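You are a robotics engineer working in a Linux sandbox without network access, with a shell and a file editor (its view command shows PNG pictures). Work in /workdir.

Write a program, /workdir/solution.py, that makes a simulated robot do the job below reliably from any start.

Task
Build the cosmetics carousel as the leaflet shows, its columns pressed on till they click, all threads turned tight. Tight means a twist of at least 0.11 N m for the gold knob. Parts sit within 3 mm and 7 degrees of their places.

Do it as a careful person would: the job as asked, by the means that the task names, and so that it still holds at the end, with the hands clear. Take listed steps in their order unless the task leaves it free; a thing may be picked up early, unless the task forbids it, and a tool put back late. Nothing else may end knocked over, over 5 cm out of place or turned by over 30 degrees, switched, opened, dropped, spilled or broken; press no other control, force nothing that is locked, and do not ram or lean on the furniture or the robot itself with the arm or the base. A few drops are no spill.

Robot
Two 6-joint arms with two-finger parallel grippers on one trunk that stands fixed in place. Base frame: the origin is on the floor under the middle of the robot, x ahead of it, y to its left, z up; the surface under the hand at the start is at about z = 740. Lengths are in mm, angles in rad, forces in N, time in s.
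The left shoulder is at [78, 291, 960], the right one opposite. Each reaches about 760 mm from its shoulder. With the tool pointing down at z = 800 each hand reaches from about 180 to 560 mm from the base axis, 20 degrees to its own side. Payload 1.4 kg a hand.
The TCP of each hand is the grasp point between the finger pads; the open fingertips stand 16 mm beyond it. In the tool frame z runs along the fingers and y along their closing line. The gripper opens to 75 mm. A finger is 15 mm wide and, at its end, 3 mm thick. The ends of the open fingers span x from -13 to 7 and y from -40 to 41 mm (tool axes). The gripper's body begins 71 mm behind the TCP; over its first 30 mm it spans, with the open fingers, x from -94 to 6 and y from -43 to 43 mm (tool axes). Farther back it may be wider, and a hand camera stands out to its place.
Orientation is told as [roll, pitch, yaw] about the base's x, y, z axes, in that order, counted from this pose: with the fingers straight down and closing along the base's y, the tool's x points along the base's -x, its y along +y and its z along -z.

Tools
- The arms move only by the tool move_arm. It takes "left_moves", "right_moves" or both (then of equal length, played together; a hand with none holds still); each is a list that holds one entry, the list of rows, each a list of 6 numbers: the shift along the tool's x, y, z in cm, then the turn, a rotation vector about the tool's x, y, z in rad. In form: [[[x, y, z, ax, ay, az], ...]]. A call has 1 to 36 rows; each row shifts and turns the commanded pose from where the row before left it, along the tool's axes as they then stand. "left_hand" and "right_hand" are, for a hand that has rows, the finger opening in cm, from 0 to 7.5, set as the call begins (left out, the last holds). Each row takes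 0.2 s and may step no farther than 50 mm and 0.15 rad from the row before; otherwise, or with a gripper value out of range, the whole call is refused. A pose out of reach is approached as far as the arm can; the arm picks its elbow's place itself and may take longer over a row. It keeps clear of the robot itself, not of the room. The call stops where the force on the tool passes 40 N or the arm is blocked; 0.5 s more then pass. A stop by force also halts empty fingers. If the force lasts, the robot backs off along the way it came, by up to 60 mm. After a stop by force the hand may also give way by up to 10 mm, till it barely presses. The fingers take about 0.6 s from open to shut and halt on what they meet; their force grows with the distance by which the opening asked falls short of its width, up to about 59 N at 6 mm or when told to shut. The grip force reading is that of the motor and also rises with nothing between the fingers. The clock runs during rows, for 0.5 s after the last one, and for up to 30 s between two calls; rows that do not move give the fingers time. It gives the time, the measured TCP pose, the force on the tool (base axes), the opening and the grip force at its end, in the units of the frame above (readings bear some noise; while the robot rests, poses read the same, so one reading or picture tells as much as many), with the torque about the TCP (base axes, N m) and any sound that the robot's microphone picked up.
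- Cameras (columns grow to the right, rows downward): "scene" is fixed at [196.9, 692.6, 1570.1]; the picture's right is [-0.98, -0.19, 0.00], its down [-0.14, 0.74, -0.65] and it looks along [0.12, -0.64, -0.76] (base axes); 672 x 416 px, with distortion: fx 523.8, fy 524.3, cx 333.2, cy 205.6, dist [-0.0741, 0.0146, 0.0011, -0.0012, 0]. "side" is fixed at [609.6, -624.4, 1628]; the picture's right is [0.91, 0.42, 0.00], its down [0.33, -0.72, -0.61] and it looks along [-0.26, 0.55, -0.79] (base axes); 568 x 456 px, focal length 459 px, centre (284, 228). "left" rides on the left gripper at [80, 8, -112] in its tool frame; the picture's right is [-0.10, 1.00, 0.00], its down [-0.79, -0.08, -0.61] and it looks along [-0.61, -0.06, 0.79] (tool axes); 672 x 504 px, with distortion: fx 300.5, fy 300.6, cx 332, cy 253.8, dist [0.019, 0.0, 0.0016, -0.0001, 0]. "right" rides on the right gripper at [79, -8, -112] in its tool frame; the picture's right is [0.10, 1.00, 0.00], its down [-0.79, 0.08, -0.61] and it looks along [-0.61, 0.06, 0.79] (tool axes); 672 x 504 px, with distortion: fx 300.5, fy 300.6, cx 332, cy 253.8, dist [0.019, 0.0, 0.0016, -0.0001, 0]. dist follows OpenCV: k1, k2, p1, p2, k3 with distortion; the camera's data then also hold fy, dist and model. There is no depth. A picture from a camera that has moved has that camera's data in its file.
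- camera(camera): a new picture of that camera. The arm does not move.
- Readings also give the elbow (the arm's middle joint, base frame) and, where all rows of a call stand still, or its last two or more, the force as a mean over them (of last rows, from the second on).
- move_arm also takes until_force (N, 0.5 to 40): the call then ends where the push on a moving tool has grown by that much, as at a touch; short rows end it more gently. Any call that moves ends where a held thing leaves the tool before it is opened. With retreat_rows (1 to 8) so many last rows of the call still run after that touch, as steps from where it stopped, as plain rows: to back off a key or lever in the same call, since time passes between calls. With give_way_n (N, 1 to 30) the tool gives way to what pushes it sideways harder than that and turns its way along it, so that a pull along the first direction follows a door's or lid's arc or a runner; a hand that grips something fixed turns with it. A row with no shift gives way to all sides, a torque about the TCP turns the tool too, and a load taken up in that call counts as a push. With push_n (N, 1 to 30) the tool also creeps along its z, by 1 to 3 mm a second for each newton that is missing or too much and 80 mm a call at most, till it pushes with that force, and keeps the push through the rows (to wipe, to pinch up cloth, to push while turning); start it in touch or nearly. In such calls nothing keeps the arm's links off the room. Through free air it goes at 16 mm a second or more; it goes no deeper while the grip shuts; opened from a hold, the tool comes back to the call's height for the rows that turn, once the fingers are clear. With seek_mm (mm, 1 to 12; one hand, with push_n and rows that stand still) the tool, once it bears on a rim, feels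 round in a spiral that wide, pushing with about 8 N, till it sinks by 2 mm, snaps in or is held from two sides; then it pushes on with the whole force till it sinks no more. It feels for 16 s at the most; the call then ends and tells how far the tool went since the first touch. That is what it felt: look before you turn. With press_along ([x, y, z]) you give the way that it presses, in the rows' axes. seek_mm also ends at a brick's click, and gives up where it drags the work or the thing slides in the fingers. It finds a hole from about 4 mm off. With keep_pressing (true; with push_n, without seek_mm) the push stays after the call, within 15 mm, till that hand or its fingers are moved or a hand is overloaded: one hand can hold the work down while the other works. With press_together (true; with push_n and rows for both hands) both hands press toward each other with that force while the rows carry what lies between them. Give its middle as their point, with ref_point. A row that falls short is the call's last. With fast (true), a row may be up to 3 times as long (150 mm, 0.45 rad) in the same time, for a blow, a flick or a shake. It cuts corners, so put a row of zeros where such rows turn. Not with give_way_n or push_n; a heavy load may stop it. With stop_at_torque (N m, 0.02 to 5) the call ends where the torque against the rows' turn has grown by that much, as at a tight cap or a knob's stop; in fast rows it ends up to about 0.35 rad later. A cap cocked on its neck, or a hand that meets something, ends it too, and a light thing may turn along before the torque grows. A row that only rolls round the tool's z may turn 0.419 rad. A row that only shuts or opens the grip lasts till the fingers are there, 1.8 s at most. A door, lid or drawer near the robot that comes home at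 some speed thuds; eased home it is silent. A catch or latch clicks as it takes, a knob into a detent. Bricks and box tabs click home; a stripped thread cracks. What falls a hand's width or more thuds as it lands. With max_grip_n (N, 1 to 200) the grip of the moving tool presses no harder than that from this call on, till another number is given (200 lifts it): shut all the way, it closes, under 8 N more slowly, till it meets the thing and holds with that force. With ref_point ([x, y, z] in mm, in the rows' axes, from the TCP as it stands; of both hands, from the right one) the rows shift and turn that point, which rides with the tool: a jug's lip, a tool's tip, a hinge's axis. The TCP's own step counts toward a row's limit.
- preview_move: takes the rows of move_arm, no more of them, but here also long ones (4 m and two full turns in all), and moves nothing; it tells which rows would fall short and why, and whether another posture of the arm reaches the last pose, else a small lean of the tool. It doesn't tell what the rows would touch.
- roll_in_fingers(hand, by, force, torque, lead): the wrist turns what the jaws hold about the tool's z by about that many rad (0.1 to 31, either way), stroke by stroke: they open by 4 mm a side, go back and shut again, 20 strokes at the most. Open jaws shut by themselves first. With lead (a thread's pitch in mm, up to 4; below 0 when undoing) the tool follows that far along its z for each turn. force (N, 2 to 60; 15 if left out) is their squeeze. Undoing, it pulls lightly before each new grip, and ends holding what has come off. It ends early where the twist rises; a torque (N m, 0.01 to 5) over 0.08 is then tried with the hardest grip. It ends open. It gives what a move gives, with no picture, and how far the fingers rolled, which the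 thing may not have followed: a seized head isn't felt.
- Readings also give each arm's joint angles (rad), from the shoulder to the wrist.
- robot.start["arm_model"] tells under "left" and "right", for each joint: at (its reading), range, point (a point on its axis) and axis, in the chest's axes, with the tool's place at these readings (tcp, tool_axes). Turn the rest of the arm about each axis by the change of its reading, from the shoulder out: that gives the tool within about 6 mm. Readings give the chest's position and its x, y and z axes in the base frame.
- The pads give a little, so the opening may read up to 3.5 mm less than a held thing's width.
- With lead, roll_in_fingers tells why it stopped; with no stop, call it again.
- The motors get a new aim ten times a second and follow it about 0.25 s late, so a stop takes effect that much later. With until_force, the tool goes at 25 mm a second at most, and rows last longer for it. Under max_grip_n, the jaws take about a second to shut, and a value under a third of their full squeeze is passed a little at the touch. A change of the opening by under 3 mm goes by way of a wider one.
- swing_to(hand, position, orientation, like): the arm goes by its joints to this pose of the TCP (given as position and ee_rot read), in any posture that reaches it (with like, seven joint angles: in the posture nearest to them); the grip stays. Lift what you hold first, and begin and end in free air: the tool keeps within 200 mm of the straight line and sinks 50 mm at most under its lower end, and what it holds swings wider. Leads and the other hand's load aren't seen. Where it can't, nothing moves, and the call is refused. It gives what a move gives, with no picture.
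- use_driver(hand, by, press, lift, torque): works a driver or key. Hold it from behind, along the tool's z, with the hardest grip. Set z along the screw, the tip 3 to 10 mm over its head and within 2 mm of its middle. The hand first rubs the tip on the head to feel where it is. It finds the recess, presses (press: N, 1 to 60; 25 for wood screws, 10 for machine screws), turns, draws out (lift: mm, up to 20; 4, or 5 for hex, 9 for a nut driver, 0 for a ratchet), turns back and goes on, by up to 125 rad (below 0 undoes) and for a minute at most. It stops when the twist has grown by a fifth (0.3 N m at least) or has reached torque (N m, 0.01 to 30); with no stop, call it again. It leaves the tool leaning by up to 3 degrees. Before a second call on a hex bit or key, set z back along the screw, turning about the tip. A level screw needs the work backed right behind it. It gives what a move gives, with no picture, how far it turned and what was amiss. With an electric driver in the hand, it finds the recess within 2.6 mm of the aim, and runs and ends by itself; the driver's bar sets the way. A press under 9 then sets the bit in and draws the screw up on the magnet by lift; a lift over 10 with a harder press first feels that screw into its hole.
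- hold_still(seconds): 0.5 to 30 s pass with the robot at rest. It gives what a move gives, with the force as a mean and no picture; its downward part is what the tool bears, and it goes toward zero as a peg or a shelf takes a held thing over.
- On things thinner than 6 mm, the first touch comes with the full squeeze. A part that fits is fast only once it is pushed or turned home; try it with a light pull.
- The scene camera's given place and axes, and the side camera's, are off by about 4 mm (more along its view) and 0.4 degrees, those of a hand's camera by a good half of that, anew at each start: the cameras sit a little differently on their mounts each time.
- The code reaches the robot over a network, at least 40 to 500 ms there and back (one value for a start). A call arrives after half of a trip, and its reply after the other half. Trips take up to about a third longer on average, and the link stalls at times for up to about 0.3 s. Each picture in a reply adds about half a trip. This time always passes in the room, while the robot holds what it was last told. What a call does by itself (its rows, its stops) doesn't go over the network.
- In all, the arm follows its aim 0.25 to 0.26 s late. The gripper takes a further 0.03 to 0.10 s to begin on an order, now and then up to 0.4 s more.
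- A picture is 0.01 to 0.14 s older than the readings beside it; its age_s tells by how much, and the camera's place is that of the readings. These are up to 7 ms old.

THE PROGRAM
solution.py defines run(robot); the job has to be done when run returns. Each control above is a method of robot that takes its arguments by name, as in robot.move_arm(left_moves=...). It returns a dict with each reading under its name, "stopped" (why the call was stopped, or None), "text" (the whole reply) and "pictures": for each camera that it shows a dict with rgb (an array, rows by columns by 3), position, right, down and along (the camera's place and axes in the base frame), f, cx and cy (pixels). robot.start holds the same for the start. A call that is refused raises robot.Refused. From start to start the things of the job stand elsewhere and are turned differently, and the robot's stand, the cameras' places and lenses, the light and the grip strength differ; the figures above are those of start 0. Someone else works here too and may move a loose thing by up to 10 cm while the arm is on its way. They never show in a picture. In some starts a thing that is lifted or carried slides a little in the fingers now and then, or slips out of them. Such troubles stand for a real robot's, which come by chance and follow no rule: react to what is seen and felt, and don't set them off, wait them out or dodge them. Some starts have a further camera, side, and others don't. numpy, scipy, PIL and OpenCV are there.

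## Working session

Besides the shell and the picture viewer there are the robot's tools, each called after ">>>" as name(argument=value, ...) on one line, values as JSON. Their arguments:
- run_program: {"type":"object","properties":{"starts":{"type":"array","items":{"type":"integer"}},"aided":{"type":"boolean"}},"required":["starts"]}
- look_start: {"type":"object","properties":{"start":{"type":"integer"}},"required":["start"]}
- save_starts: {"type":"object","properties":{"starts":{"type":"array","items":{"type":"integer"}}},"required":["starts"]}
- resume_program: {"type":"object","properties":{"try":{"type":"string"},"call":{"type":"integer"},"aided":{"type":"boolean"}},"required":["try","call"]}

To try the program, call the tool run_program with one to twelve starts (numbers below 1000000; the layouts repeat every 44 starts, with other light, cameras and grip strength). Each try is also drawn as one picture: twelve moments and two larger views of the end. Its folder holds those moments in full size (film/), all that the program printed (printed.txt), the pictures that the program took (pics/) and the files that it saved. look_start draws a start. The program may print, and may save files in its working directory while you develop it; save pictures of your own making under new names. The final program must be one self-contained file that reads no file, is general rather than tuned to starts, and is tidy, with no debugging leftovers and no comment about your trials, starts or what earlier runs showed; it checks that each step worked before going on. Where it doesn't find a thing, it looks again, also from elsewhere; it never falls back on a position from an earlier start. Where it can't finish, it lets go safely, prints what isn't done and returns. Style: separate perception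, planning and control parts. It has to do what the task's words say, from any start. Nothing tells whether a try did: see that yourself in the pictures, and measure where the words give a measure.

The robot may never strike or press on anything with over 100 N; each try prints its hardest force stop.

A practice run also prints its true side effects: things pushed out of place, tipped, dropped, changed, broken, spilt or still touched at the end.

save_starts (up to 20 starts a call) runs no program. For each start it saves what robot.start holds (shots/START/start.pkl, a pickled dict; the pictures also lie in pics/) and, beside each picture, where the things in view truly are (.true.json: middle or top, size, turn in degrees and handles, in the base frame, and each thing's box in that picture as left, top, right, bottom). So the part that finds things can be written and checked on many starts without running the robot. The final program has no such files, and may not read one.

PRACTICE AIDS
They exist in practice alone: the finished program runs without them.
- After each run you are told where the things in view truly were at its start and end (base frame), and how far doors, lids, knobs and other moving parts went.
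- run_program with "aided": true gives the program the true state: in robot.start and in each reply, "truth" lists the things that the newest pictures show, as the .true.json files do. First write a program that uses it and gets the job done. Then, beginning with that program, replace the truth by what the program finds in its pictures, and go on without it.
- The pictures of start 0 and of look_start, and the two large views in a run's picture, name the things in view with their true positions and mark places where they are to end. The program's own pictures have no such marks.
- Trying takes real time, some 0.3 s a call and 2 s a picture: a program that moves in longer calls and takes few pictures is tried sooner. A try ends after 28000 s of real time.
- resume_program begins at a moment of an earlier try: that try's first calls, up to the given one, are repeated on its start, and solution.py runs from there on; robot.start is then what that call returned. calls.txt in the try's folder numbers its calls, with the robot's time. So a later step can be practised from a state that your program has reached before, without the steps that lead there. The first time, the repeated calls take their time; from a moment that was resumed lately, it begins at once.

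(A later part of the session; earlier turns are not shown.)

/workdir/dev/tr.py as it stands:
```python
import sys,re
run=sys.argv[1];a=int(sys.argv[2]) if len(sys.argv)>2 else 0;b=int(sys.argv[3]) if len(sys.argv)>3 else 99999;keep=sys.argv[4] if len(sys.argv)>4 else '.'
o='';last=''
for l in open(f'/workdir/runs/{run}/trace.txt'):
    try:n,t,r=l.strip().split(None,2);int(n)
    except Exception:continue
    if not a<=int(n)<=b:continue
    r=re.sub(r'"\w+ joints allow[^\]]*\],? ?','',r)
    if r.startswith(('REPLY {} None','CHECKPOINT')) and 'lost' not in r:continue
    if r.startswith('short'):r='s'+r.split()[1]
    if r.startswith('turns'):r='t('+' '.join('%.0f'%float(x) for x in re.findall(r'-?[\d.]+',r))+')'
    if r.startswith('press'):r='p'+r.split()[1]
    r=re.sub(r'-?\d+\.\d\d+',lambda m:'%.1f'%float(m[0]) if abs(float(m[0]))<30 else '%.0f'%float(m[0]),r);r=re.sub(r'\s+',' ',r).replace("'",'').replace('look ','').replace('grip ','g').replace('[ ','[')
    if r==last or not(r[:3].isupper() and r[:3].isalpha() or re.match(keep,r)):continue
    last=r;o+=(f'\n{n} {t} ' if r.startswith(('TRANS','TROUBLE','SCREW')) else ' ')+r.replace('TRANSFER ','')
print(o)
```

```bash
cd /workdir && cat dev/src/f_control.py
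```

```text
# ======================================================================================
# Control
# ======================================================================================

ROW_SHIFT, ROW_TURN, CALL_ROWS = 48.0, 0.145, 36
FRICTION = np.array([9.7, 5.9, 8.0, 15, 16.5, 17.5]) / 1e3  # how far a moving joint trails its aim
LOAD_FRICTION = np.array([0, 1.63, 1.8, 4, 4, 0]) / 1e3  # and how much more for each N m that it bears
PULSE_GAIN = np.array([0.8, 0.8, 0.8, 1.25, 1.25, 1.25])
GRIP_TOLERANCE = np.array([1, 0.004, 1, 0.005, 0.005, 0.012])
HOVER = 6.0
EMPTY_GAP = 1.5
LIGHT_FORCE, CLICK_FORCES = 4.0, (8, 13, 18, 24)
SEARCH_PATTERN = [(0, 0), (0, 0), (0, 1), (0, -1), (1, 0), (-1, 0)]


class Trouble(Exception):
    """A step did not work."""


class Arm:
    """Drives one arm by its joints, making up for their friction."""

    def __init__(self, robot, side, sounds):
        self.robot, self.side, self.sounds = robot, side, sounds
        self.nominal = Linkage(side)
        self.friction_trim = np.zeros((2, 6))  # for turning up and down
        self.pulse_trim = np.zeros((2, 6))
        self.load = 0.0
        self.slack = np.zeros(6)
        self.q = None
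        self.read(robot.start)
        self.aim = self.q.copy()

    def read(self, reply):
        """Takes the readings from a reply. The pose tells the joints more finely than they do."""
        self.sounds.append(str(reply.get("heard")))
        pose = shift(reply[f"{self.side}_position"])
        pose[:3, :3] = Rotation.from_euler("xyz", reply[f"{self.side}_ee_rot"]).as_matrix()
        pose = pose @ pointing(0, 0)
        j, s = reply[f"{self.side}_joint angles"], -SIDES[self.side]
        q = np.array([s * j[0], j[1], j[3], j[4], s * (j[5] - QUARTER), s * j[6]])
        weight = np.repeat([0.02, 2.5], 3)
        rows = self.nominal.jacobian(q, origin(pose)) * weight[:, None]
        miss = twist_between(self.nominal.tool(q), pose) * weight
        q = q + np.linalg.solve(rows.T @ rows + np.eye(6), rows.T @ miss)
        if self.q is not None:
            self.slack = np.clip(self.slack + (q - self.q) / 0.003, -1, 1)
        self.q = q
        self.gap = reply[f"{self.side}_finger_gap"]
        self.force = np.array(reply[f"{self.side}_ft_force"])
        self.torque = np.array(reply[f"{self.side}_wrist_torque"])

    def resync(self):
        """Makes the commanded pose known again. Rows are steps, so their small errors add up."""
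        q = self.q
        pose = self.nominal.tool(q) @ inverse(pointing(0, 0))
        angles = Rotation.from_matrix(pose[:3, :3]).as_euler("xyz")
        with suppress(self.robot.Refused):
            self.read(self.robot.swing_to(hand=self.side, position=origin(pose).tolist(), orientation=angles.tolist()))
            self.aim = q

    def steps(self, aims):
        """The tool's step from each aim to the next, in its own axes, and each one's size in rows."""
        poses = self.nominal.tool(np.array(aims))
        steps = twist_between(np.eye(4), inverse(poses[:-1]) @ poses[1:])
        return steps, np.maximum(norm(steps[:, :3]) / ROW_SHIFT, norm(steps[:, 3:]) / ROW_TURN)

    def bearing(self, q, force):
        """How far the aim must lead each joint for the fingertips to push with this force."""
        pad = placed(self.nominal.tool(q), [PAD])[0]
        return force @ self.nominal.jacobian(q, pad)[:3] / 1e3 / STIFFNESS

    def play(self, aims, gap=None, **options):
        """Commands one set of joint angles a row."""
        aims = [q + self.bearing(q, self.load * UP) for q in aims]
        rows = [self.aim]
        for aim, size in zip(aims, self.steps([self.aim, *aims])[1]):
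            rows.extend(np.linspace(rows[-1], aim, int(1.2 * size if size > 1 else 0) + 2)[1:])
        steps = self.steps(rows)[0] * np.repeat([0.1, 1], 3)
        if gap is not None:
            options[f"{self.side}_hand"] = float(np.clip(gap, 0, 75)) / 10
        for first in range(0, len(steps), CALL_ROWS):
            options[f"{self.side}_moves"] = [steps[first:first + CALL_ROWS].tolist()]
            reply = self.robot.move_arm(**options)
            self.read(reply)
            if reply["stopped"] or any("out of reach" in key for key in reply):
                self.aim = self.q
                self.resync()
                raise Trouble(f"the {self.side} arm stopped: {reply['stopped'] or 'out of reach'}")
        self.aim = rows[-1]

    def friction(self, q, way):
        """How far the aim must lead each joint to keep it going this way."""
        lead = FRICTION + LOAD_FRICTION * np.abs(gravity_load(q))
        return way * (lead + np.where(way > 0, *self.friction_trim))

    def follow(self, legs, gap=None):
        """Runs along legs, each a list of postures and a pace, and comes to rest unstrained."""
        path = [self.q]
        for postures, pace in legs:
            postures = np.array([path[-1], *postures])
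            sizes = np.maximum(self.steps(postures)[1],
                               np.abs(np.diff(postures, axis=0)).max(axis=1) / 0.16)
            along = np.r_[0, np.cumsum(sizes + 1e-6)]
            count = int(1.5 * along[-1] / pace) + 2
            eased = along[-1] * (1 - np.cos(np.linspace(0, np.pi, count + 1)[1:])) / 2
            path.extend(np.transpose([np.interp(eased, along, joint) for joint in postures.T]))
        path = np.array(path)
        way, ways, ahead = np.zeros(6), [], path[-1]
        for q in path[-2::-1]:
            way = np.where(np.abs(ahead - q) > 0.003, np.sign(ahead - q), way)
            ahead = np.clip(ahead, q - 0.003, q + 0.003)
            ways.insert(0, way)
        for i in range(1, len(ways)):
            ways[i] = np.where(ways[i] == 0, ways[i - 1], ways[i])
        aims = path[1:] + self.friction(path[1:], np.array(ways))
        self.play([self.q + 0.9 * self.friction(self.q, ways[0]), *aims, aims[-1], path[-1]], gap)
        way = ways[-1]
        far = np.max((path[-1] - path[-12:]) * way, axis=0) > 0.02
        self.slack = np.where(far, way, self.slack)
        lag = np.clip((path[-1] - self.q) * way, -0.006, 0.006) * far
        self.friction_trim += 0.25 * lag * np.array([way > 0, way < 0])
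        self.friction_trim = np.clip(self.friction_trim, -0.008, 0.008)

    def nudge(self, change, tolerance):
        """Turns joints by a few mrad with short pulses. Friction holds the others where they are."""
        goal, wanted = self.q + change, change != 0
        self.pulse_trim *= 0.8
        for _ in range(5):
            before, left = self.q, (goal - self.q) * wanted
            way = np.sign(left) * (np.abs(left) > tolerance)
            if not way.any() or np.abs(goal - self.q)[~wanted].max() > 0.008:
                return
            lead = 0.8 * self.friction(before, way) + way * np.where(way > 0, *self.pulse_trim)
            pulse = before + lead + PULSE_GAIN * left * np.abs(way)
            self.play([pulse, pulse, before + left * np.abs(way)])
            short = np.clip((goal - self.q) * way, -0.004, 0.004) + 0.002 * ((self.q - before) * way < 0.0005)
            self.pulse_trim = np.clip(self.pulse_trim + 0.6 * short * [way > 0, way < 0], -0.01, 0.012)

    def press(self, q, force):
        """Builds up a force from the posture q and keeps it on."""
        aim = q + self.bearing(q, force)
        self.play([*np.linspace(self.aim, aim, 5)[1:], aim])

    def relax(self):
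        self.play(np.linspace(self.aim, self.q, 4)[1:])

    def grip(self, gap, force=200):
        """Opens or shuts the fingers with the arm at rest."""
        self.read(self.robot.move_arm(**{f"{self.side}_moves": [[[0] * 6]], f"{self.side}_hand": gap / 10},
                                      max_grip_n=force))

    def picture(self):
        reply = self.robot.camera(camera=self.side)
        self.sounds.append(str(reply.get("heard")))
        return reply["pictures"][self.side]


class Hands:
    """The things that the two hands can do: go, look, take, set down, fit."""

    def __init__(self, robot):
        self.sounds = []
        self.arms = {side: Arm(robot, side, self.sounds) for side in SIDES}
        self.scene = Scene(self.arms, robot.start["pictures"])
        self.planner = Planner(self.scene)
        self.views = {}
        for side in SIDES:
            self.scene.find_fingers(side, robot.start["pictures"][side])

    def go(self, side, q, gap=None, then=()):
        """Takes an arm to a posture by a free route, and on along further legs."""
        arm = self.arms[side]
        reachable = q is not None and joint_room(q) > 0.02
        route = self.planner.route(side, q, max(arm.gap, gap or 0)) if reachable else None
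        if route is None:
            raise Trouble(f"the {side} arm finds no free way")
        pace = 0.65 if self.scene.held(side) else 0.9
        arm.resync()
        arm.follow([([stop], pace) for stop in route] + list(then), gap)

    def park(self, side):
        q = self.planner.parked(side)
        if np.abs(q - self.arms[side].q).max() > 0.1:
            self.go(side, q)

    def slide(self, side, by, pace=0.3):
        arm = self.arms[side]
        arm.follow([(self.planner.straight(side, arm.q, by), pace)])

    def look(self, side):
        self.views[side] = view = self.scene.view(side, self.arms[side].picture())
        self.scene.observe(view)
        return view

    def survey(self):
        """Looks over the table with both hands; learns the arms' errors and where everything is."""
        scene, planner, views = self.scene, self.planner, []

        def picture_from(side, q, gap):
            self.arms[side].follow([([q], 0.8)], gap)
            picture = self.arms[side].picture()
            scene.find_fingers(side, picture)
            self.views[side] = scene.view(side, picture)
            views.append(self.views[side])

        for side in SIDES:
            picture_from(side, planner.posture(side, 280, -0.25, 1000, 0, -0.08), 75)
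        for side in SIDES:
            picture_from(side, planner.posture(side, 330, 0.85, 990, -0.5, 0), 75)
            picture_from(side, planner.posture(side, 250, 0.5, 980, 0.3, -0.2), 0)
            picture_from(side, planner.posture(side, 300, 0.0, 990, -0.3, 0.1), 0)
        scene.mat = find_mat(views)
        if scene.mat is None:
            raise Trouble("the mat with the parts is not in sight")
        for side, sense in SIDES.items():
            for x, y, heading in ((70, 250, -0.3), (90, 40, -0.4), (-50, 120, 0.5)):
                spot = placed(scene.mat[1], [[x, sense * y, MAT_TOP]])[0]
                picture_from(side, planner.overlook(side, spot, -sense * heading), 0)
            self.arms[side].follow([([planner.parked(side)], 0.8)])
        views.sort(key=lambda view: view.side)
        scene.calibrate(views)
        loose = [thing for thing in scene.things if not thing.base]
        scene.search([thing for thing in loose if thing.shape.size > 50], views)
        scene.mat = find_mat(views)
        scene.search([thing for thing in loose if thing.lost], views)

    def find(self, thing):
        """Looks for a lost thing: round where it was last seen, then all over the table."""
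        scene, views = self.scene, []
        spots = [] if thing.pose is None else [origin(thing.pose) * [1, 1, 0] + MAT_TOP * UP] * 3
        table = placed(scene.mat[1], np.transpose(grid([-100, 110], [-390, -130, 130, 390], [MAT_TOP])))
        spots += sorted(table, key=lambda spot: norm(spot - spots[0]) if spots else spot[1])
        for spot, heading in zip(spots, itertools.cycle([0.7, -0.7, 0])):
            side = min(SIDES, key=lambda side: bool(scene.held(side)) - SIDES[side] * spot[1] / 1e4)
            with suppress(Trouble):
                self.park(OTHER[side])
                self.go(side, self.planner.overlook(side, spot, heading), 0)
                views.append(self.look(side))
            if thing.lost and len(views) > 1:
                scene.search([thing], views[-5:])
            if not thing.lost:
                return
        for lost in scene.stack(thing):
            lost.pose = None
        raise Trouble(f"the {thing.kind.name} is nowhere to be seen")

    def look_closer(self, side, thing, used):
        """Looks at a thing from another place than the eyes already used."""
        used.append(self.views[side].eye)
        heading, tilt = grid(self.planner.azimuth(side, origin(thing.pose)) + np.array([-0.7, 0, 0.7]), [0.1, 0.6, 1.1])
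        self.go(side, self.planner.viewpoint(self.views[side], placed(thing.pose, thing.shape.corners),
                                             pointing(heading, tilt), self.arms[side].q, used))
        self.look(side)

    def clasp(self, thing, transfer):
        """Closes a hand's fingers on a thing where it is."""
        side, scene = transfer.side, self.scene
        arm = self.arms[side]
        for _ in range(2):
            ready = transfer.tool(thing.pose) @ rise(-BACK_OFF)
            self.go(side, scene.linkages[side].solve(ready), opening(transfer.span))
            self.look(side)
            if not thing.seen:
                thing.misses += 2
                raise Trouble(f"the {thing.kind.name} is not where it was")
            goal = transfer.tool(thing.pose)
            if norm(origin(goal @ rise(-BACK_OFF)) - origin(ready)) < 8:
                break
        q = scene.linkages[side].solve(goal)
        if joint_room(q) < 0.02:
            raise Trouble(f"the {thing.kind.name} is out of reach")
        arm.follow([(self.planner.straight(side, q, -0.7 * BACK_OFF * goal[:3, 2])[::-1], 0.22)])
        arm.nudge(self.planner.last_turns(side, shift(PAD), goal @ shift(PAD), 30), GRIP_TOLERANCE)
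        lying = inverse(scene.tool(side)) @ goal @ inverse(transfer.grip)
        arm.grip(0)
        self.touched(thing)
        if not -4.5 < arm.gap - transfer.width < 2:
            self.let_go(side, transfer.span)
            raise Trouble(f"the fingers did not close on the {thing.kind.name}")
        return lying

    def take(self, thing, transfer):
        """Picks a thing up and measures how it sits in the fingers."""
        side, pinched = transfer.side, inverse(transfer.grip)
        self.park(OTHER[side])
        lying = self.clasp(thing, transfer)
        slip = lever(origin(pinched), PAD) @ twist_between(pinched, lying) * [1, 0, 1, 0, 1, 0]
        thing.holder, thing.base, self.arms[side].load = side, None, thing.kind.hold[2]
        self.scene.put(thing, twisted(pinched, lever(PAD, origin(pinched)) @ slip), [0.8, 0.5, 0.7, 0.012, 0.03, 0.012])
        self.slide(side, 35 * UP, 0.25)
        self.look(side)
        self.check_held(thing)

    def check_held(self, thing):
        """Raises Trouble if the readings or the pictures say that the thing has left its place in the fingers."""
        if self.arms[thing.holder].gap < EMPTY_GAP or thing.lost:
            raise Trouble(f"the {thing.kind.name} has slipped")

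    def unhand(self, thing):
        """Takes in that a thing is no longer held."""
        pose = thing.base.pose @ thing.seat if thing.base else self.scene.pose(thing)
        self.arms[thing.holder].load, thing.holder = 0.0, None
        self.scene.put(thing, pose, [1, 1, 1.5, 0.03, 0.03, 0.04])

    def let_go(self, side, width=0):
        """Opens the fingers, backs away and looks at what was left."""
        arm, thing, tool = self.arms[side], self.scene.held(side), self.scene.tool(side)
        if thing:
            self.unhand(thing)
        arm.grip(opening(max(arm.gap + 1, width)))
        self.slide(side, -BACK_OFF * tool[:3, 2])
        self.look(side)

    def recover(self):
        """After a step went wrong: takes in what has fallen, and draws the hands clear."""
        for side, arm in self.arms.items():
            thing = self.scene.held(side)
            if thing and arm.gap < EMPTY_GAP:
                self.unhand(thing)
                thing.misses, thing = 2, None
            arm.load = thing.kind.hold[2] if thing else 0.0
            if self.planner.clearance(side, arm.q, arm.gap, thing).min() < 5:
                with suppress(Trouble):
                    arm.relax()
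                    self.slide(side, 30 * UP, 0.2) if thing else self.let_go(side)

    def set_down(self, thing, places):
        """Sets a held thing down on the mat, at the handiest of the places."""
        side = thing.holder
        pose = self.planner.placing(thing, places, 20)[0]
        if pose is None:
            raise Trouble(f"the {thing.kind.name} can't be set down there")
        q = self.scene.linkages[side].solve(rise(-1) @ pose @ inverse(thing.pose))
        line = self.planner.straight(side, q, 25 * UP)[::-1]
        self.go(side, line[0], then=[(line, 0.15)])
        self.arms[side].press(q, -2.5 * UP)
        self.arms[side].relax()
        self.let_go(side)
        self.scene.level(thing)

    def home(self, thing, base, seat):
        """Where a held thing belongs, turned as it is held as far as its symmetry allows."""
        period = thing.kind.period if base.kind.period else 0
        return turned_like(base.pose @ seat, self.scene.pose(thing), period)

    def entry(self, side, joint, seat):
        """How a part stands on its base as it begins to go in. The shoulder lowers it on a slant, so a
        divider on the near side has its inner end raised, to pass the hub."""
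        place = joint.base.pose @ seat
        near = place[:3, 0] @ unit(origin(self.scene.linkages[side].base - place)) > 0.2
        return seat @ rise(joint.depth) @ (rise(1.5) @ turn(Y, 0.05) if near and joint.kind in DIVIDERS else np.eye(4))

    def hover(self, thing, entry):
        """Brings a held thing to just over its entry, so that lowering the shoulder alone takes it there."""
        side = thing.holder
        linkage = self.scene.linkages[side]
        q = linkage.solve(entry @ inverse(thing.pose))
        if joint_room(q) < 0:
            raise Trouble(f"the place of the {thing.kind.name} is out of reach")
        q[1] += HOVER / linkage.jacobian(q, origin(entry))[2, 1]
        line = self.planner.straight(side, q, 22 * UP)[::-1]
        self.go(side, line[0], then=[(line, 0.15)])

    def line_up(self, thing, joint, seat, offset):
        """Looks and corrects till the hovering thing is in line with its seat; gives the shoulder's
        turn that then brings it to the entry."""
        side = thing.holder
        arm, tolerance = self.arms[side], joint.play / np.array([1, 1, 1, 500, 600, 200])
        for attempt in range(7):
            self.look(side)
            self.check_held(thing)
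            if joint.base.lost:
                raise Trouble(f"the {joint.base.kind.name} is not where it was")
            entry = self.home(thing, joint.base, self.entry(side, joint, seat @ shift([*offset, 0])))
            change = self.planner.last_turns(side, thing.pose, entry, joint.girth)
            if np.abs(change[3:]).max() > 0.035 or change[1] < 0.003:
                self.slide(side, 12 * UP)
                self.hover(thing, entry)
            elif thing.seen:
                arm.nudge(change * [0, 0, 0, 1, 1, 1], tolerance)
                left = self.planner.last_turns(side, thing.pose, entry, joint.girth)
                if np.all(np.abs(left) + 0.15 * np.abs(change) < (1.5 + 0.3 * attempt) * tolerance):
                    return left[1]
        raise Trouble(f"the {thing.kind.name} can't be lined up")

    def short_of(self, thing, joint, seat):
        """How far a held thing is above its seat."""
        return (inverse(joint.base.pose @ seat) @ self.scene.pose(thing))[2, 3]

    def insert(self, thing, joint, seat, offset):
        """Lowers a hovering thing into its seat; tells whether it went in."""
        side = thing.holder
        lower = self.line_up(thing, joint, seat, offset)
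        arm, linkage = self.arms[side], self.scene.linkages[side]
        sink = -linkage.jacobian(arm.q, origin(self.scene.pose(thing)))[2, 1]
        entered = arm.q + [0, lower + 3.5 / sink, 0, 0, 0, 0]
        seated = linkage.solve(self.home(thing, joint.base, seat @ rise(-1)) @ inverse(thing.pose))
        if joint_room(seated) < 0:
            raise Trouble(f"the place of the {thing.kind.name} is out of reach")
        arm.follow([([entered], 0.06), ([entered], 1), ([seated], 0.08)])
        self.scene.loosen([thing], [0.3, 0.1, 0.3, 0.003, 0.02, 0.003])
        self.touched(joint.base)
        return self.short_of(thing, joint, seat) < joint.depth - 5.5

    def fit(self, thing, joint):
        """Puts a held thing into one of the joint's seats and keeps hold of it; gives that seat."""
        side, scene = thing.holder, self.scene
        pose, index = self.planner.placing(thing, joint.base.pose @ joint.seats, joint.depth + HOVER)
        if pose is None:
            raise Trouble(f"the {thing.kind.name} can't be put in with this grip")
        seat = joint.seats[index]
        if thing.shape.size > 50:
            tool = pose @ rise(joint.depth + 30) @ inverse(thing.pose)
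            below = joint.base if joint.base.shape.size > 50 else joint.base.base
            q = self.planner.viewpoint(self.views[side], placed(below.pose, below.shape.corners),
                                       shift(-origin(tool))[None] @ tool,
                                       scene.linkages[side].solve(pose @ rise(joint.depth) @ inverse(thing.pose)))
            if q is not None:
                self.go(side, q)
                self.look(side)
                self.check_held(thing)
        period = thing.kind.period if joint.base.kind.period else 0
        self.hover(thing, turned_like(joint.base.pose @ self.entry(side, joint, seat), pose, period))
        for offset in joint.play * np.array(SEARCH_PATTERN):
            if self.insert(thing, joint, seat, offset):
                return inverse(joint.base.pose) @ self.home(thing, joint.base, seat)
            self.slide(side, (joint.depth + 15 - self.short_of(thing, joint, seat)) * UP, 0.15)
            self.hover(thing, self.home(thing, joint.base, self.entry(side, joint, seat)))
        raise Trouble(f"the {thing.kind.name} does not go in")

    def touched(self, thing):
        """Allows that a thing, and each one that it sits on, gave way a little."""
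        while thing:
            spin = 0.05 if thing.kind is LARGE_TRAY else 0.005
            self.scene.loosen(self.scene.stack(thing), [0.4, 0.4, 0.1, 0.002, 0.002, spin])
            thing = thing.base

    def press_till_clicked(self, side, q, clicks):
        """Presses down the middle of the carousel, ever harder, till so many new columns have clicked,
        and any that was heard to come loose. Tells whether the new ones did."""
        for force in CLICK_FORCES:
            self.arms[side].press(q, -force * UP)
            heard = " ".join(self.sounds)
            if heard.count("snap") >= clicks + heard.count("pop"):
                break
        self.sounds.clear()
        return heard.count("snap") >= clicks

    def push_home(self, thing, joint, seat):
        """Presses an inserted thing down, lets go of it and checks that it sits."""
        side, clicked = thing.holder, True
        arm = self.arms[side]
        q = self.planner.straight(side, arm.q, -np.clip(self.short_of(thing, joint, seat), 0, 5) * UP)[-1]
        with suppress(Trouble):
            if thing.kind in ASIDE:
                arm.press(q, -LIGHT_FORCE * UP)
            else:
                clicked = self.press_till_clicked(side, q, thing.kind in COLUMNS)
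            arm.relax()
        thing.base, thing.seat = joint.base, seat
        self.let_go(side)
        self.check_seat(side, thing)
        if not clicked:
            thing.base = None
            raise Trouble(f"the {thing.kind.name} did not click")

    def check_seat(self, side, thing):
        """Raises Trouble unless the newest picture, or one from elsewhere, shows the thing in its seat."""
        eyes = []
        while not (thing.seen and thing.seated):
            if len(eyes) == 2:
                thing.base, thing.misses = None, 0 if thing.seen else 2
                raise Trouble(f"the {thing.kind.name} does not sit in its place")
            with suppress(Trouble):
                self.look_closer(side, thing, eyes)

    def turn_carousel(self, carousel, angle, transfer):
        """Turns the built parts on their foot by the topmost one, which comes first."""
        side, scene = transfer.side, self.scene
        self.park(OTHER[side])
        self.clasp(carousel[0], transfer)
        centre = origin(carousel[0].pose)
        arc = scene.linkages[side].solve(spun(scene.tool(side), centre, np.linspace(0, angle, 9)))
        arc = arc[np.cumprod(joint_room(arc) > 0) > 0]
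        self.arms[side].follow([(arc, 0.4)])
        for part in carousel:
            part.pose = spun(part.pose, centre, angle * (len(arc) - 1) / 8)
        scene.loosen(carousel, [1, 1, 0.1, 0.003, 0.003, 0.03])
        self.let_go(side)
```

```bash
cd /workdir && for n in 0 4 1 3 6; do echo == $n; python dev/tr.py 014_start$n | cut -c1-420; done
```

```text
== 0
 CHECKPOINT survey lost:
30 62s gk19 [242. -235. 748.] r 27 tilt 0 r bp3:92/90 t(1 -7 -4 8) g(0,) 26.2 r bp3:91/82 gk19*:82/53 r bp3:93/75 gk19*:78/50 t(24 -7 -6 -3) t(24 2 -2 -2) s0.4 r bp3:94/69 gk19*:83/54
48 122s SCREW in True True [-0.3 -0.1 8.3] lean 0 yaw 12 TOR -7 [-1. 0. 3.] [-2. -3. 3. 6. 3. -6.] r bp3:95/69 gk19*:84/51
51 129s SCREW back True True [0.1 -0.5 8.3] lean 1 yaw 10 TOR 3 [1. 0. 2.] [5. 3. -2. 15. -0. 6.] g(38,) 38.1 r bp3:91/72
57 144s SCREW turned 3.2 True True [0.3 0.2 7.8] lean 1 yaw 5 g(0, 12) 26.7 TOR 2 [0. 1. 1.] [4. -5. -2. 12. 2. 3.] g(38,) 37.5 r bp3:94/69
66 170s SCREW turned 6.4 True True [-0.1 1.1 8.1] lean 1 yaw -3 g(0, 12) 26.8 TOR -1 [-0. 0. 2.] [2. -4. -1. 8. 2. 3.] g(38,) 37.8 r bp3:94/71
75 196s SCREW turned 9.6 True True [0.1 -0.6 5.5] lean 0 yaw -14 g(0, 12) 26.7 TOR 1 [-0. 0. 3.] [-3. 0. -7. 4. 8. -3.] g(38,) 37.2 r bp3:92/70
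84 221s SCREW turned 12.8 True True [0.3 -0.8 4.5] lean 0 yaw -17 g(0, 12) 26.7 TOR 6 [-0. 0. 3.] [-2. -3. -3. 1. 6. 5.] g(38,) 37.8 r bp3:93/68
93 247s SCREW turned 16.0 True True [0.4 -0.6 4.1] lean 1 yaw -20 g(0, 12) 26.9 TOR 0 [-0. 1. 2.] [2. 0. -8. 3. 14. 3.] g(38,) 37.6 r bp3:92/68
102 273s SCREW turned 19.2 True True [0.8 -1.2 2.8] lean 1 yaw -23 g(0, 12) 26.6 TOR 2 [-0. 0. 1.] [4. -2. -3. -2. 13. 9.] g(38,) 37.7 r bp3:89/69
111 299s SCREW turned 22.4 True True [0.1 0.2 3.8] lean 1 yaw -24 g(0, 12) 27.0 TOR 1 [0. -2. 3.] [-0. -1. 1. 1. 1. -2.] g(38,) 38.0 r bp3:92/69
120 324s SCREW turned 25.6 True True [-0.1 -0.1 3.1] lean 0 yaw -27 g(0, 12) 26.7 TOR -3 [-0. -0. 3.] [5. -0. 0. 2. -1. 1.] g(38,) 37.8 r bp3:88/70
129 350s SCREW turned 28.8 True True [-0.8 0.9 3.8] lean 1 yaw -29 g(0, 12) 26.7 TOR -1 [1. -1. 4.] [-1. -2. 2. 8. -5. -5.] g(38,) 37.7 r bp3:90/71
138 375s SCREW turned 32.0 True True [-1.0 0.9 3.3] lean 1 yaw -32 g(0, 12) 26.9 TOR 0 [1. 0. 2.] [0. -2. -2. 10. -2. -0.] g(38,) 38.1 r bp3:92/71
147 401s SCREW turned 35.2 True True [-0.6 0.3 1.9 ] lean 1 yaw -32 g(0, 12) 26.6 TOR 6 [-1. -0. 2.] [3. 2. -4. 8. -7. 3.] g(38,) 37.7 r bp3:92/72
156 427s SCREW turned 38.4 True True [-0.6 0.7 1.7] lean 0 yaw -42 g(0, 12) 26.7 TOR 1 [-0. -0. 2.] [1. -1. -1. 8. 7. 6.] g(38,) 37.8 r bp3:90/68
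165 452s SCREW turned 41.6 True True [-0.1 -0.9 -0.3] lean 1 yaw -32 g(0, 12) 26.5 TOR 4 [2. 1. 2.] [-7. -2. 0. 9. 9. -7.] g(38,) 37.3 r bp3:87/68
174 478s SCREW turned 44.8 True True [-1.3 -1.4 0.1] lean 5 yaw -26 g(0, 12) 26.9 g(38,) 37.8 g(0, 5) 27.0 TOR -2 [-0. 0. 1.] [2. -7. -8. 4. 7. 4.] g(38,) 38.0 r bp3:90/70
185 505s SCREW g5 True True [-0.2 -0.6 0.7] lean 2 yaw -32 g(38,) 38.0 g(0, 10) 26.9 TOR 4 [1. -1. 6.] [4. -15. -7. 15. 10. 8.] g(38,) 37.7 r bp3:89/68
193 521s SCREW g10 True True [0.3 -0.8 1.3] lean 0 yaw -35 g(38,) 37.7 g(0, 20) 26.5 TOR 17 [1. -0. 11.] [1. -16. -9. 15. 8. 24.] g(38,) 37.5 r bp3:91/69
201 537s SCREW g20 True True [0.6 -0.3 1.2] lean 1 yaw -36 g(38,) 37.5 g(0, 40) 26.2 TOR 22 [2. -0. 17.] [1. -7. 3. -8. -1. 31.] g(38,) 38.2 r bp3!:44/71
209 553s SCREW g40 True False [0.6 -0.7 0.6] lean 1 yaw -36 g(38,) 38.2 g(0, 200) 26.1 TOR 17 [1. -1. 17.] [2. -8. 5. -2. 6. 30.] g(38,) 38.0 r bp3:87/72
217 569s SCREW g200 True True [0.1 -1.2 1.8] lean 1 yaw -38
== 4
 CHECKPOINT survey lost:
30 65s gk19 [655. -248. 748.] r 27 tilt 30 r bp3!:0/0 t(3 -7 3 2) g(0,) 26.2 r bp3!:0/0 gk19*:71/63 r bp3:92/99 gk19*:72/62 t(15 10 -8 3) t(14 2 3 2) r bp3:90/97 gk19*:64/62 t(14 -0 -1 1) s2.3 r bp3:94/90 gk19*:63/65
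48 126s SCREW in True True [0.3 -0.1 8.6] lean 3 yaw 47 TOR -6 [-0. 1. 1.] [-0. -4. -8. -25. 0. -14.] r bp3!:43/90 gk19*:70/63
51 134s SCREW back True False [-1.4 12.7 6.8] lean 3 yaw 47 TOR 0 [-2. 3. 3.] [0. 2. -4. 3. 15. -2.] g(38,) 38.1 r bp3:93/88
57 150s SCREW turned 3.2 True True [0.5 0.3 8.1] lean 5 yaw 44 g(0, 12) 26.1 TOR 4 [1. -1. 3.] [2. -7. 6. -6. -8. 9.] g(38,) 37.7 r bp3:93/90
66 176s SCREW turned 6.4 True True [0.9 0.1 7.7] lean 6 yaw 46 g(0, 12) 26.4 TOR 2 [1. -0. 3.] [1. -6. 6. -1. -3. -0.] g(38,) 37.8 r bp3:93/90
75 202s SCREW turned 9.6 True True [0.7 0.3 7.1] lean 6 yaw 46 g(0, 12) 26.3 TOR 4 [1. -0. 2.] [4. 2. -5. 11. 0. 4.] g(38,) 37.6 r bp3:90/89
84 229s SCREW turned 12.8 True True [0.2 0.3 6.2] lean 6 yaw 44 g(0, 12) 26.6 TOR 4 [-2. 0. 2.] [2. -0. -5. 9. 1. 7.] g(38,) 37.6 r bp3:92/89
93 255s SCREW turned 16.0 True True [0.3 0.3 5.6 ] lean 6 yaw 44 g(0, 12) 26.7 TOR 6 [-0. 0. 2.] [1. -3. 1. 2. 2. 5.] g(38,) 37.6 r bp3:92/88
102 282s SCREW turned 19.2 True True [0.6 0.3 5.2] lean 6 yaw 45 g(0, 12) 26.9 TOR 0 [0. -2. 3.] [2. -0. 2. 3. -1. 0.] g(38,) 37.7 r bp3:93/89
111 308s SCREW turned 22.4 True True [0.6 0.6 4.4] lean 6 yaw 45 g(0, 12) 26.4 TOR 1 [-2. 0. 2.] [3. 4. -6. 8. -3. 0.] g(38,) 37.7 r bp3:93/88
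120 334s SCREW turned 25.6 True True [1.2 0.6 4.1] lean 6 yaw 46 g(0, 12) 26.6 TOR -1 [-0. -0. 2.] [4. 2. -3. 9. -4. 3.] g(38,) 37.6 r bp3:92/88
129 361s SCREW turned 28.8 True True [0.9 0.5 3.3] lean 6 yaw 47 g(0, 12) 26.8 TOR 1 [1. -0. 2.] [2. -0. -1. 9. 6. 3.] g(38,) 38.1 r bp3:90/86
138 387s SCREW turned 32.0 True True [-0.8 0.1 1.9] lean 6 yaw 44 g(0, 12) 26.5 TOR -2 [2. 0. 3.] [3. -3. 8. -12. 26. -2.] g(38,) 37.6 r bp3:92/85
147 414s SCREW turned 35.2 True True [-0.5 -0.2 1.3] lean 6 yaw 44 g(0, 12) 26.6 TOR 7 [2. -0. 2.] [-1. -4. -3. 5. 8. 1.] g(38,) 37.8 r bp3:88/84
156 440s SCREW turned 38.4 True True [-0.1 -0.1 0.9] lean 5 yaw 53 g(0, 12) 26.9 TOR -1 [0. -0. 0.] [-1. -2. -2. 8. 15. -1.] g(38,) 37.5 r bp3!:40/85
165 467s SCREW turned 41.6 True False [0.2 -0.8 0.5] lean 5 yaw 53 g(0, 12) 26.6 TOR 0 [-1. 0. 2.] [-0. -3. -2. 2. 10. -5.] g(38,) 37.8 r bp3:90/85
174 493s SCREW turned 44.8 True True [-3.3 -0.8 -0.3] lean 4 yaw 45 g(0, 12) 26.7 g(38,) 37.6 g(0, 5) 26.9 TOR 4 [0. 1. 3.] [1. -11. -7. 5. -5. 5.] g(38,) 38.0 r bp3:93/81
185 519s SCREW g5 True True [-1.6 0.1 1.8] lean 5 yaw 45 g(38,) 38.0 g(0, 10) 26.9 TOR 10 [2. -0. 6.] [-1. -17. -6. 13. -8. 9.] g(38,) 37.9 r bp3:93/83
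193 536s SCREW g10 True True [-1.1 0.0 1.8] lean 1 yaw 45 g(38,) 37.9 g(0, 20) 26.7 TOR 18 [-1. 0. 13.] [0. -13. -8. 7. -5. 23.] g(38,) 37.5 r bp3:93/85
201 553s SCREW g20 True True [-0.2 -0. 1.4 ] lean 1 yaw 45 g(38,) 37.5 g(0, 40) 26.1 TOR 21 [0. -0. 16.] [-2. -3. -6. -11. -5. 29.] g(38,) 37.9 r bp3!:38/86
209 569s SCREW g40 True False [0.1 2.0 1.6] lean 3 yaw 45 g(38,) 37.9 g(0, 200) 26.2 TOR 34 [-2. 0. 16.] [-3. -2. -7. -13. 6. 37.] g(38,) 38.0 r bp3:88/86
217 585s SCREW g200 True True [-1.4 -0.3 1.7] lean 3 yaw 44
== 1
 CHECKPOINT survey lost:
30 64s gk19 [448. 124. 748.] r 27 tilt 30 r bp3!:0/0 t(2 2 -6 -1) g(0,) 26.1 r bp3!:0/0 gk19*:69/64 r bp3:93/99 gk19*:57/63 t(35 -3 4 0) t(34 -1 3 2) r bp3:93/99 gk19*:51/63 t(37 -3 -1 0) t(38 -1 -1 0) s0.4 r bp3:95/89 gk19*:71/63
52 134s SCREW in True True [0.1 -0.1 8.7 ] lean 3 yaw 56 REPLY {fingers rolled: 4.2, strokes: 4} the gshut on nothing ROLL clock: 217.6 r bp3!:16/82 gk19!:21/100
54 218s SCREW turn 1 False False [0.3 -0.0 8.7] lean 3 yaw 56 g(38,) 38.2
== 3
 CHECKPOINT survey lost:
30 69s gk19 [387. 40. 748.] r 27 tilt 8 r bp3!:0/0 t(8 2 -2 -3) g(0,) 26.3 r bp3!:0/0 gk19*:72/56 r bp3:92/87 gk19*:82/57 t(27 6 1 -1) t(27 1 -1 -0) s0.8 r bp3:97/68 gk19*:90/57
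46 134s SCREW in True True [-0.1 0.3 8.3] lean 1 yaw 47 REPLY {fingers rolled: 6.3, strokes: 3} None ROLL clock: 163.0 r bp3!:21/43
48 163s SCREW turn 1 True False [-7.9 -6.9 8.7] lean 3 yaw 47 REPLY {fingers rolled: 6.3, strokes: 4} None ROLL r bp3!:22/83 gk19!:16/91
50 199s SCREW turn 2 False False [-7.9 -6.9 8.7] lean 3 yaw 47 REPLY {stops so far: 1, fingers rolled: 0.0, strokes: 0} the arm was blocked (arm near the robots body); the commanded pose is now the measured one ROLL r bp3!:17/83 gk19!:8/100
52 207s SCREW turn 3 False False [-7.9 -6.9 8.7] lean 3 yaw 47 REPLY {stops so far: 1} None g(38,) 38.1 REPLY {stops so far: 1} None g(0, 5) 0.2 REPLY {stops so far: 1} None TOR 3 [1. -1. -1.] [-4. -12. -11. 2. -11. -1.] REPLY {stops so far: 1} None g(38,) 38.0 r bp3!:22/74 gk19!:16/57
61 228s SCREW g5 False False [-7.9 -6.9 8.7] lean 3 yaw 47 REPLY {stops so far: 1} None g(38,) 38.0 REPLY {stops so far: 1} None g(0, 10) 0.0 REPLY {stops so far: 1} None TOR 2 [-1. 1. -0.] [-4. -15. -26. -3. -13. -0.] REPLY {stops so far: 1} None g(38,) 38.1 r bp3!:20/75 gk19!:56/100
69 247s SCREW g10 False False [-7.9 -6.9 8.7] lean 3 yaw 47 REPLY {stops so far: 1} None g(38,) 38.1 REPLY {stops so far: 1} None g(0, 20) 0.0 REPLY {stops so far: 1} None TOR 4 [-0. 1. 1.] [0. -29. -41. 22. -17. 6.] REPLY {stops so far: 1} None g(38,) 37.7 r bp3!:26/62 gk19!:43/100
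77 266s SCREW g20 False False [-7.9 -6.9 8.7] lean 3 yaw 47 REPLY {stops so far: 1} None g(38,) 37.7 REPLY {stops so far: 1} None g(0, 40) 0.1 REPLY {stops so far: 1} None TOR -2 [3. 0. 1.] [-2. -43. -23. 47. -6. -5.] REPLY {stops so far: 1} None g(38,) 37.9 r bp3!:20/63 gk19!:14/51
85 284s SCREW g40 False False [-7.9 -6.9 8.7] lean 3 yaw 47 REPLY {stops so far: 1} None g(38,) 37.9 REPLY {stops so far: 1} None g(0, 200) 0.1 REPLY {stops so far: 1} None TOR -2 [1. -1. -1.] [0. -46. -17. 51. -14. -4.] REPLY {stops so far: 1} None g(38,) 38.2 r bp3!:22/64 gk19!:23/84
93 302s SCREW g200 False False [-7.9 -6.9 8.7] lean 3 yaw 47
== 6
 CHECKPOINT survey lost:
30 66s gk19 [515. 5. 748.] r 27 tilt 22 r bp3!:0/0 t(1 -5 -2 3) g(0,) 25.8 r bp3!:0/0 gk19*:73/61 r bp3:94/97 gk19*:75/61 t(23 1 1 0) s1.5 r bp3:93/85 gk19*:73/61
43 125s SCREW in True True [-0.1 0.5 8.8] lean 3 yaw 80 REPLY {fingers rolled: 1.5, strokes: 3} the gshut on nothing ROLL clock: 177.0 r bp3!:26/87
45 177s SCREW turn 1 False False [-0.1 0.5 8.8] lean 3 yaw 80 g(38,) 37.9 g(0, 5) 0.3 TOR -1 [0. -0. -0.] [2. -22. -13. -41. 30. -6.] g(38,) 37.8 r bp3!:21/86 gk19!:17/77
54 198s SCREW g5 False False [-0.1 0.5 8.8] lean 3 yaw 80 g(38,) 37.8 g(0, 10) 0.3 TOR 1 [-1. 0. -0.] [-1. -39. -25. -67. 55. -12.] g(38,) 38.1 r bp3!:23/70 gk19!:24/77
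62 217s SCREW g10 False False [-0.1 0.5 8.8] lean 3 yaw 80 g(38,) 38.1 g(0, 20) 0.4 TOR -2 [1. -0. -0.] [-3. -68. -47. -84. 81. -11.] g(38,) 38.1 r bp3!:27/65 gk19!:22/100
70 236s SCREW g20 False False [-0.1 0.5 8.8] lean 3 yaw 80 g(38,) 38.1 g(0, 40) 0.3 TOR -3 [-0. -0. -0.] [-2. -68. -37. 8. 41. 1.] g(38,) 37.9 r bp3!:22/76 gk19!:24/39
78 254s SCREW g40 False False [-0.1 0.5 8.8] lean 3 yaw 80 g(38,) 37.9 g(0, 200) 0.2 TOR 2 [2. -1. -0.] [1. -69. -31. 62. 41. 13.] g(38,) 38.2 r bp3!:25/59 gk19!:8/80
86 272s SCREW g200 False False [-0.1 0.5 8.8] lean 3 yaw 80
```

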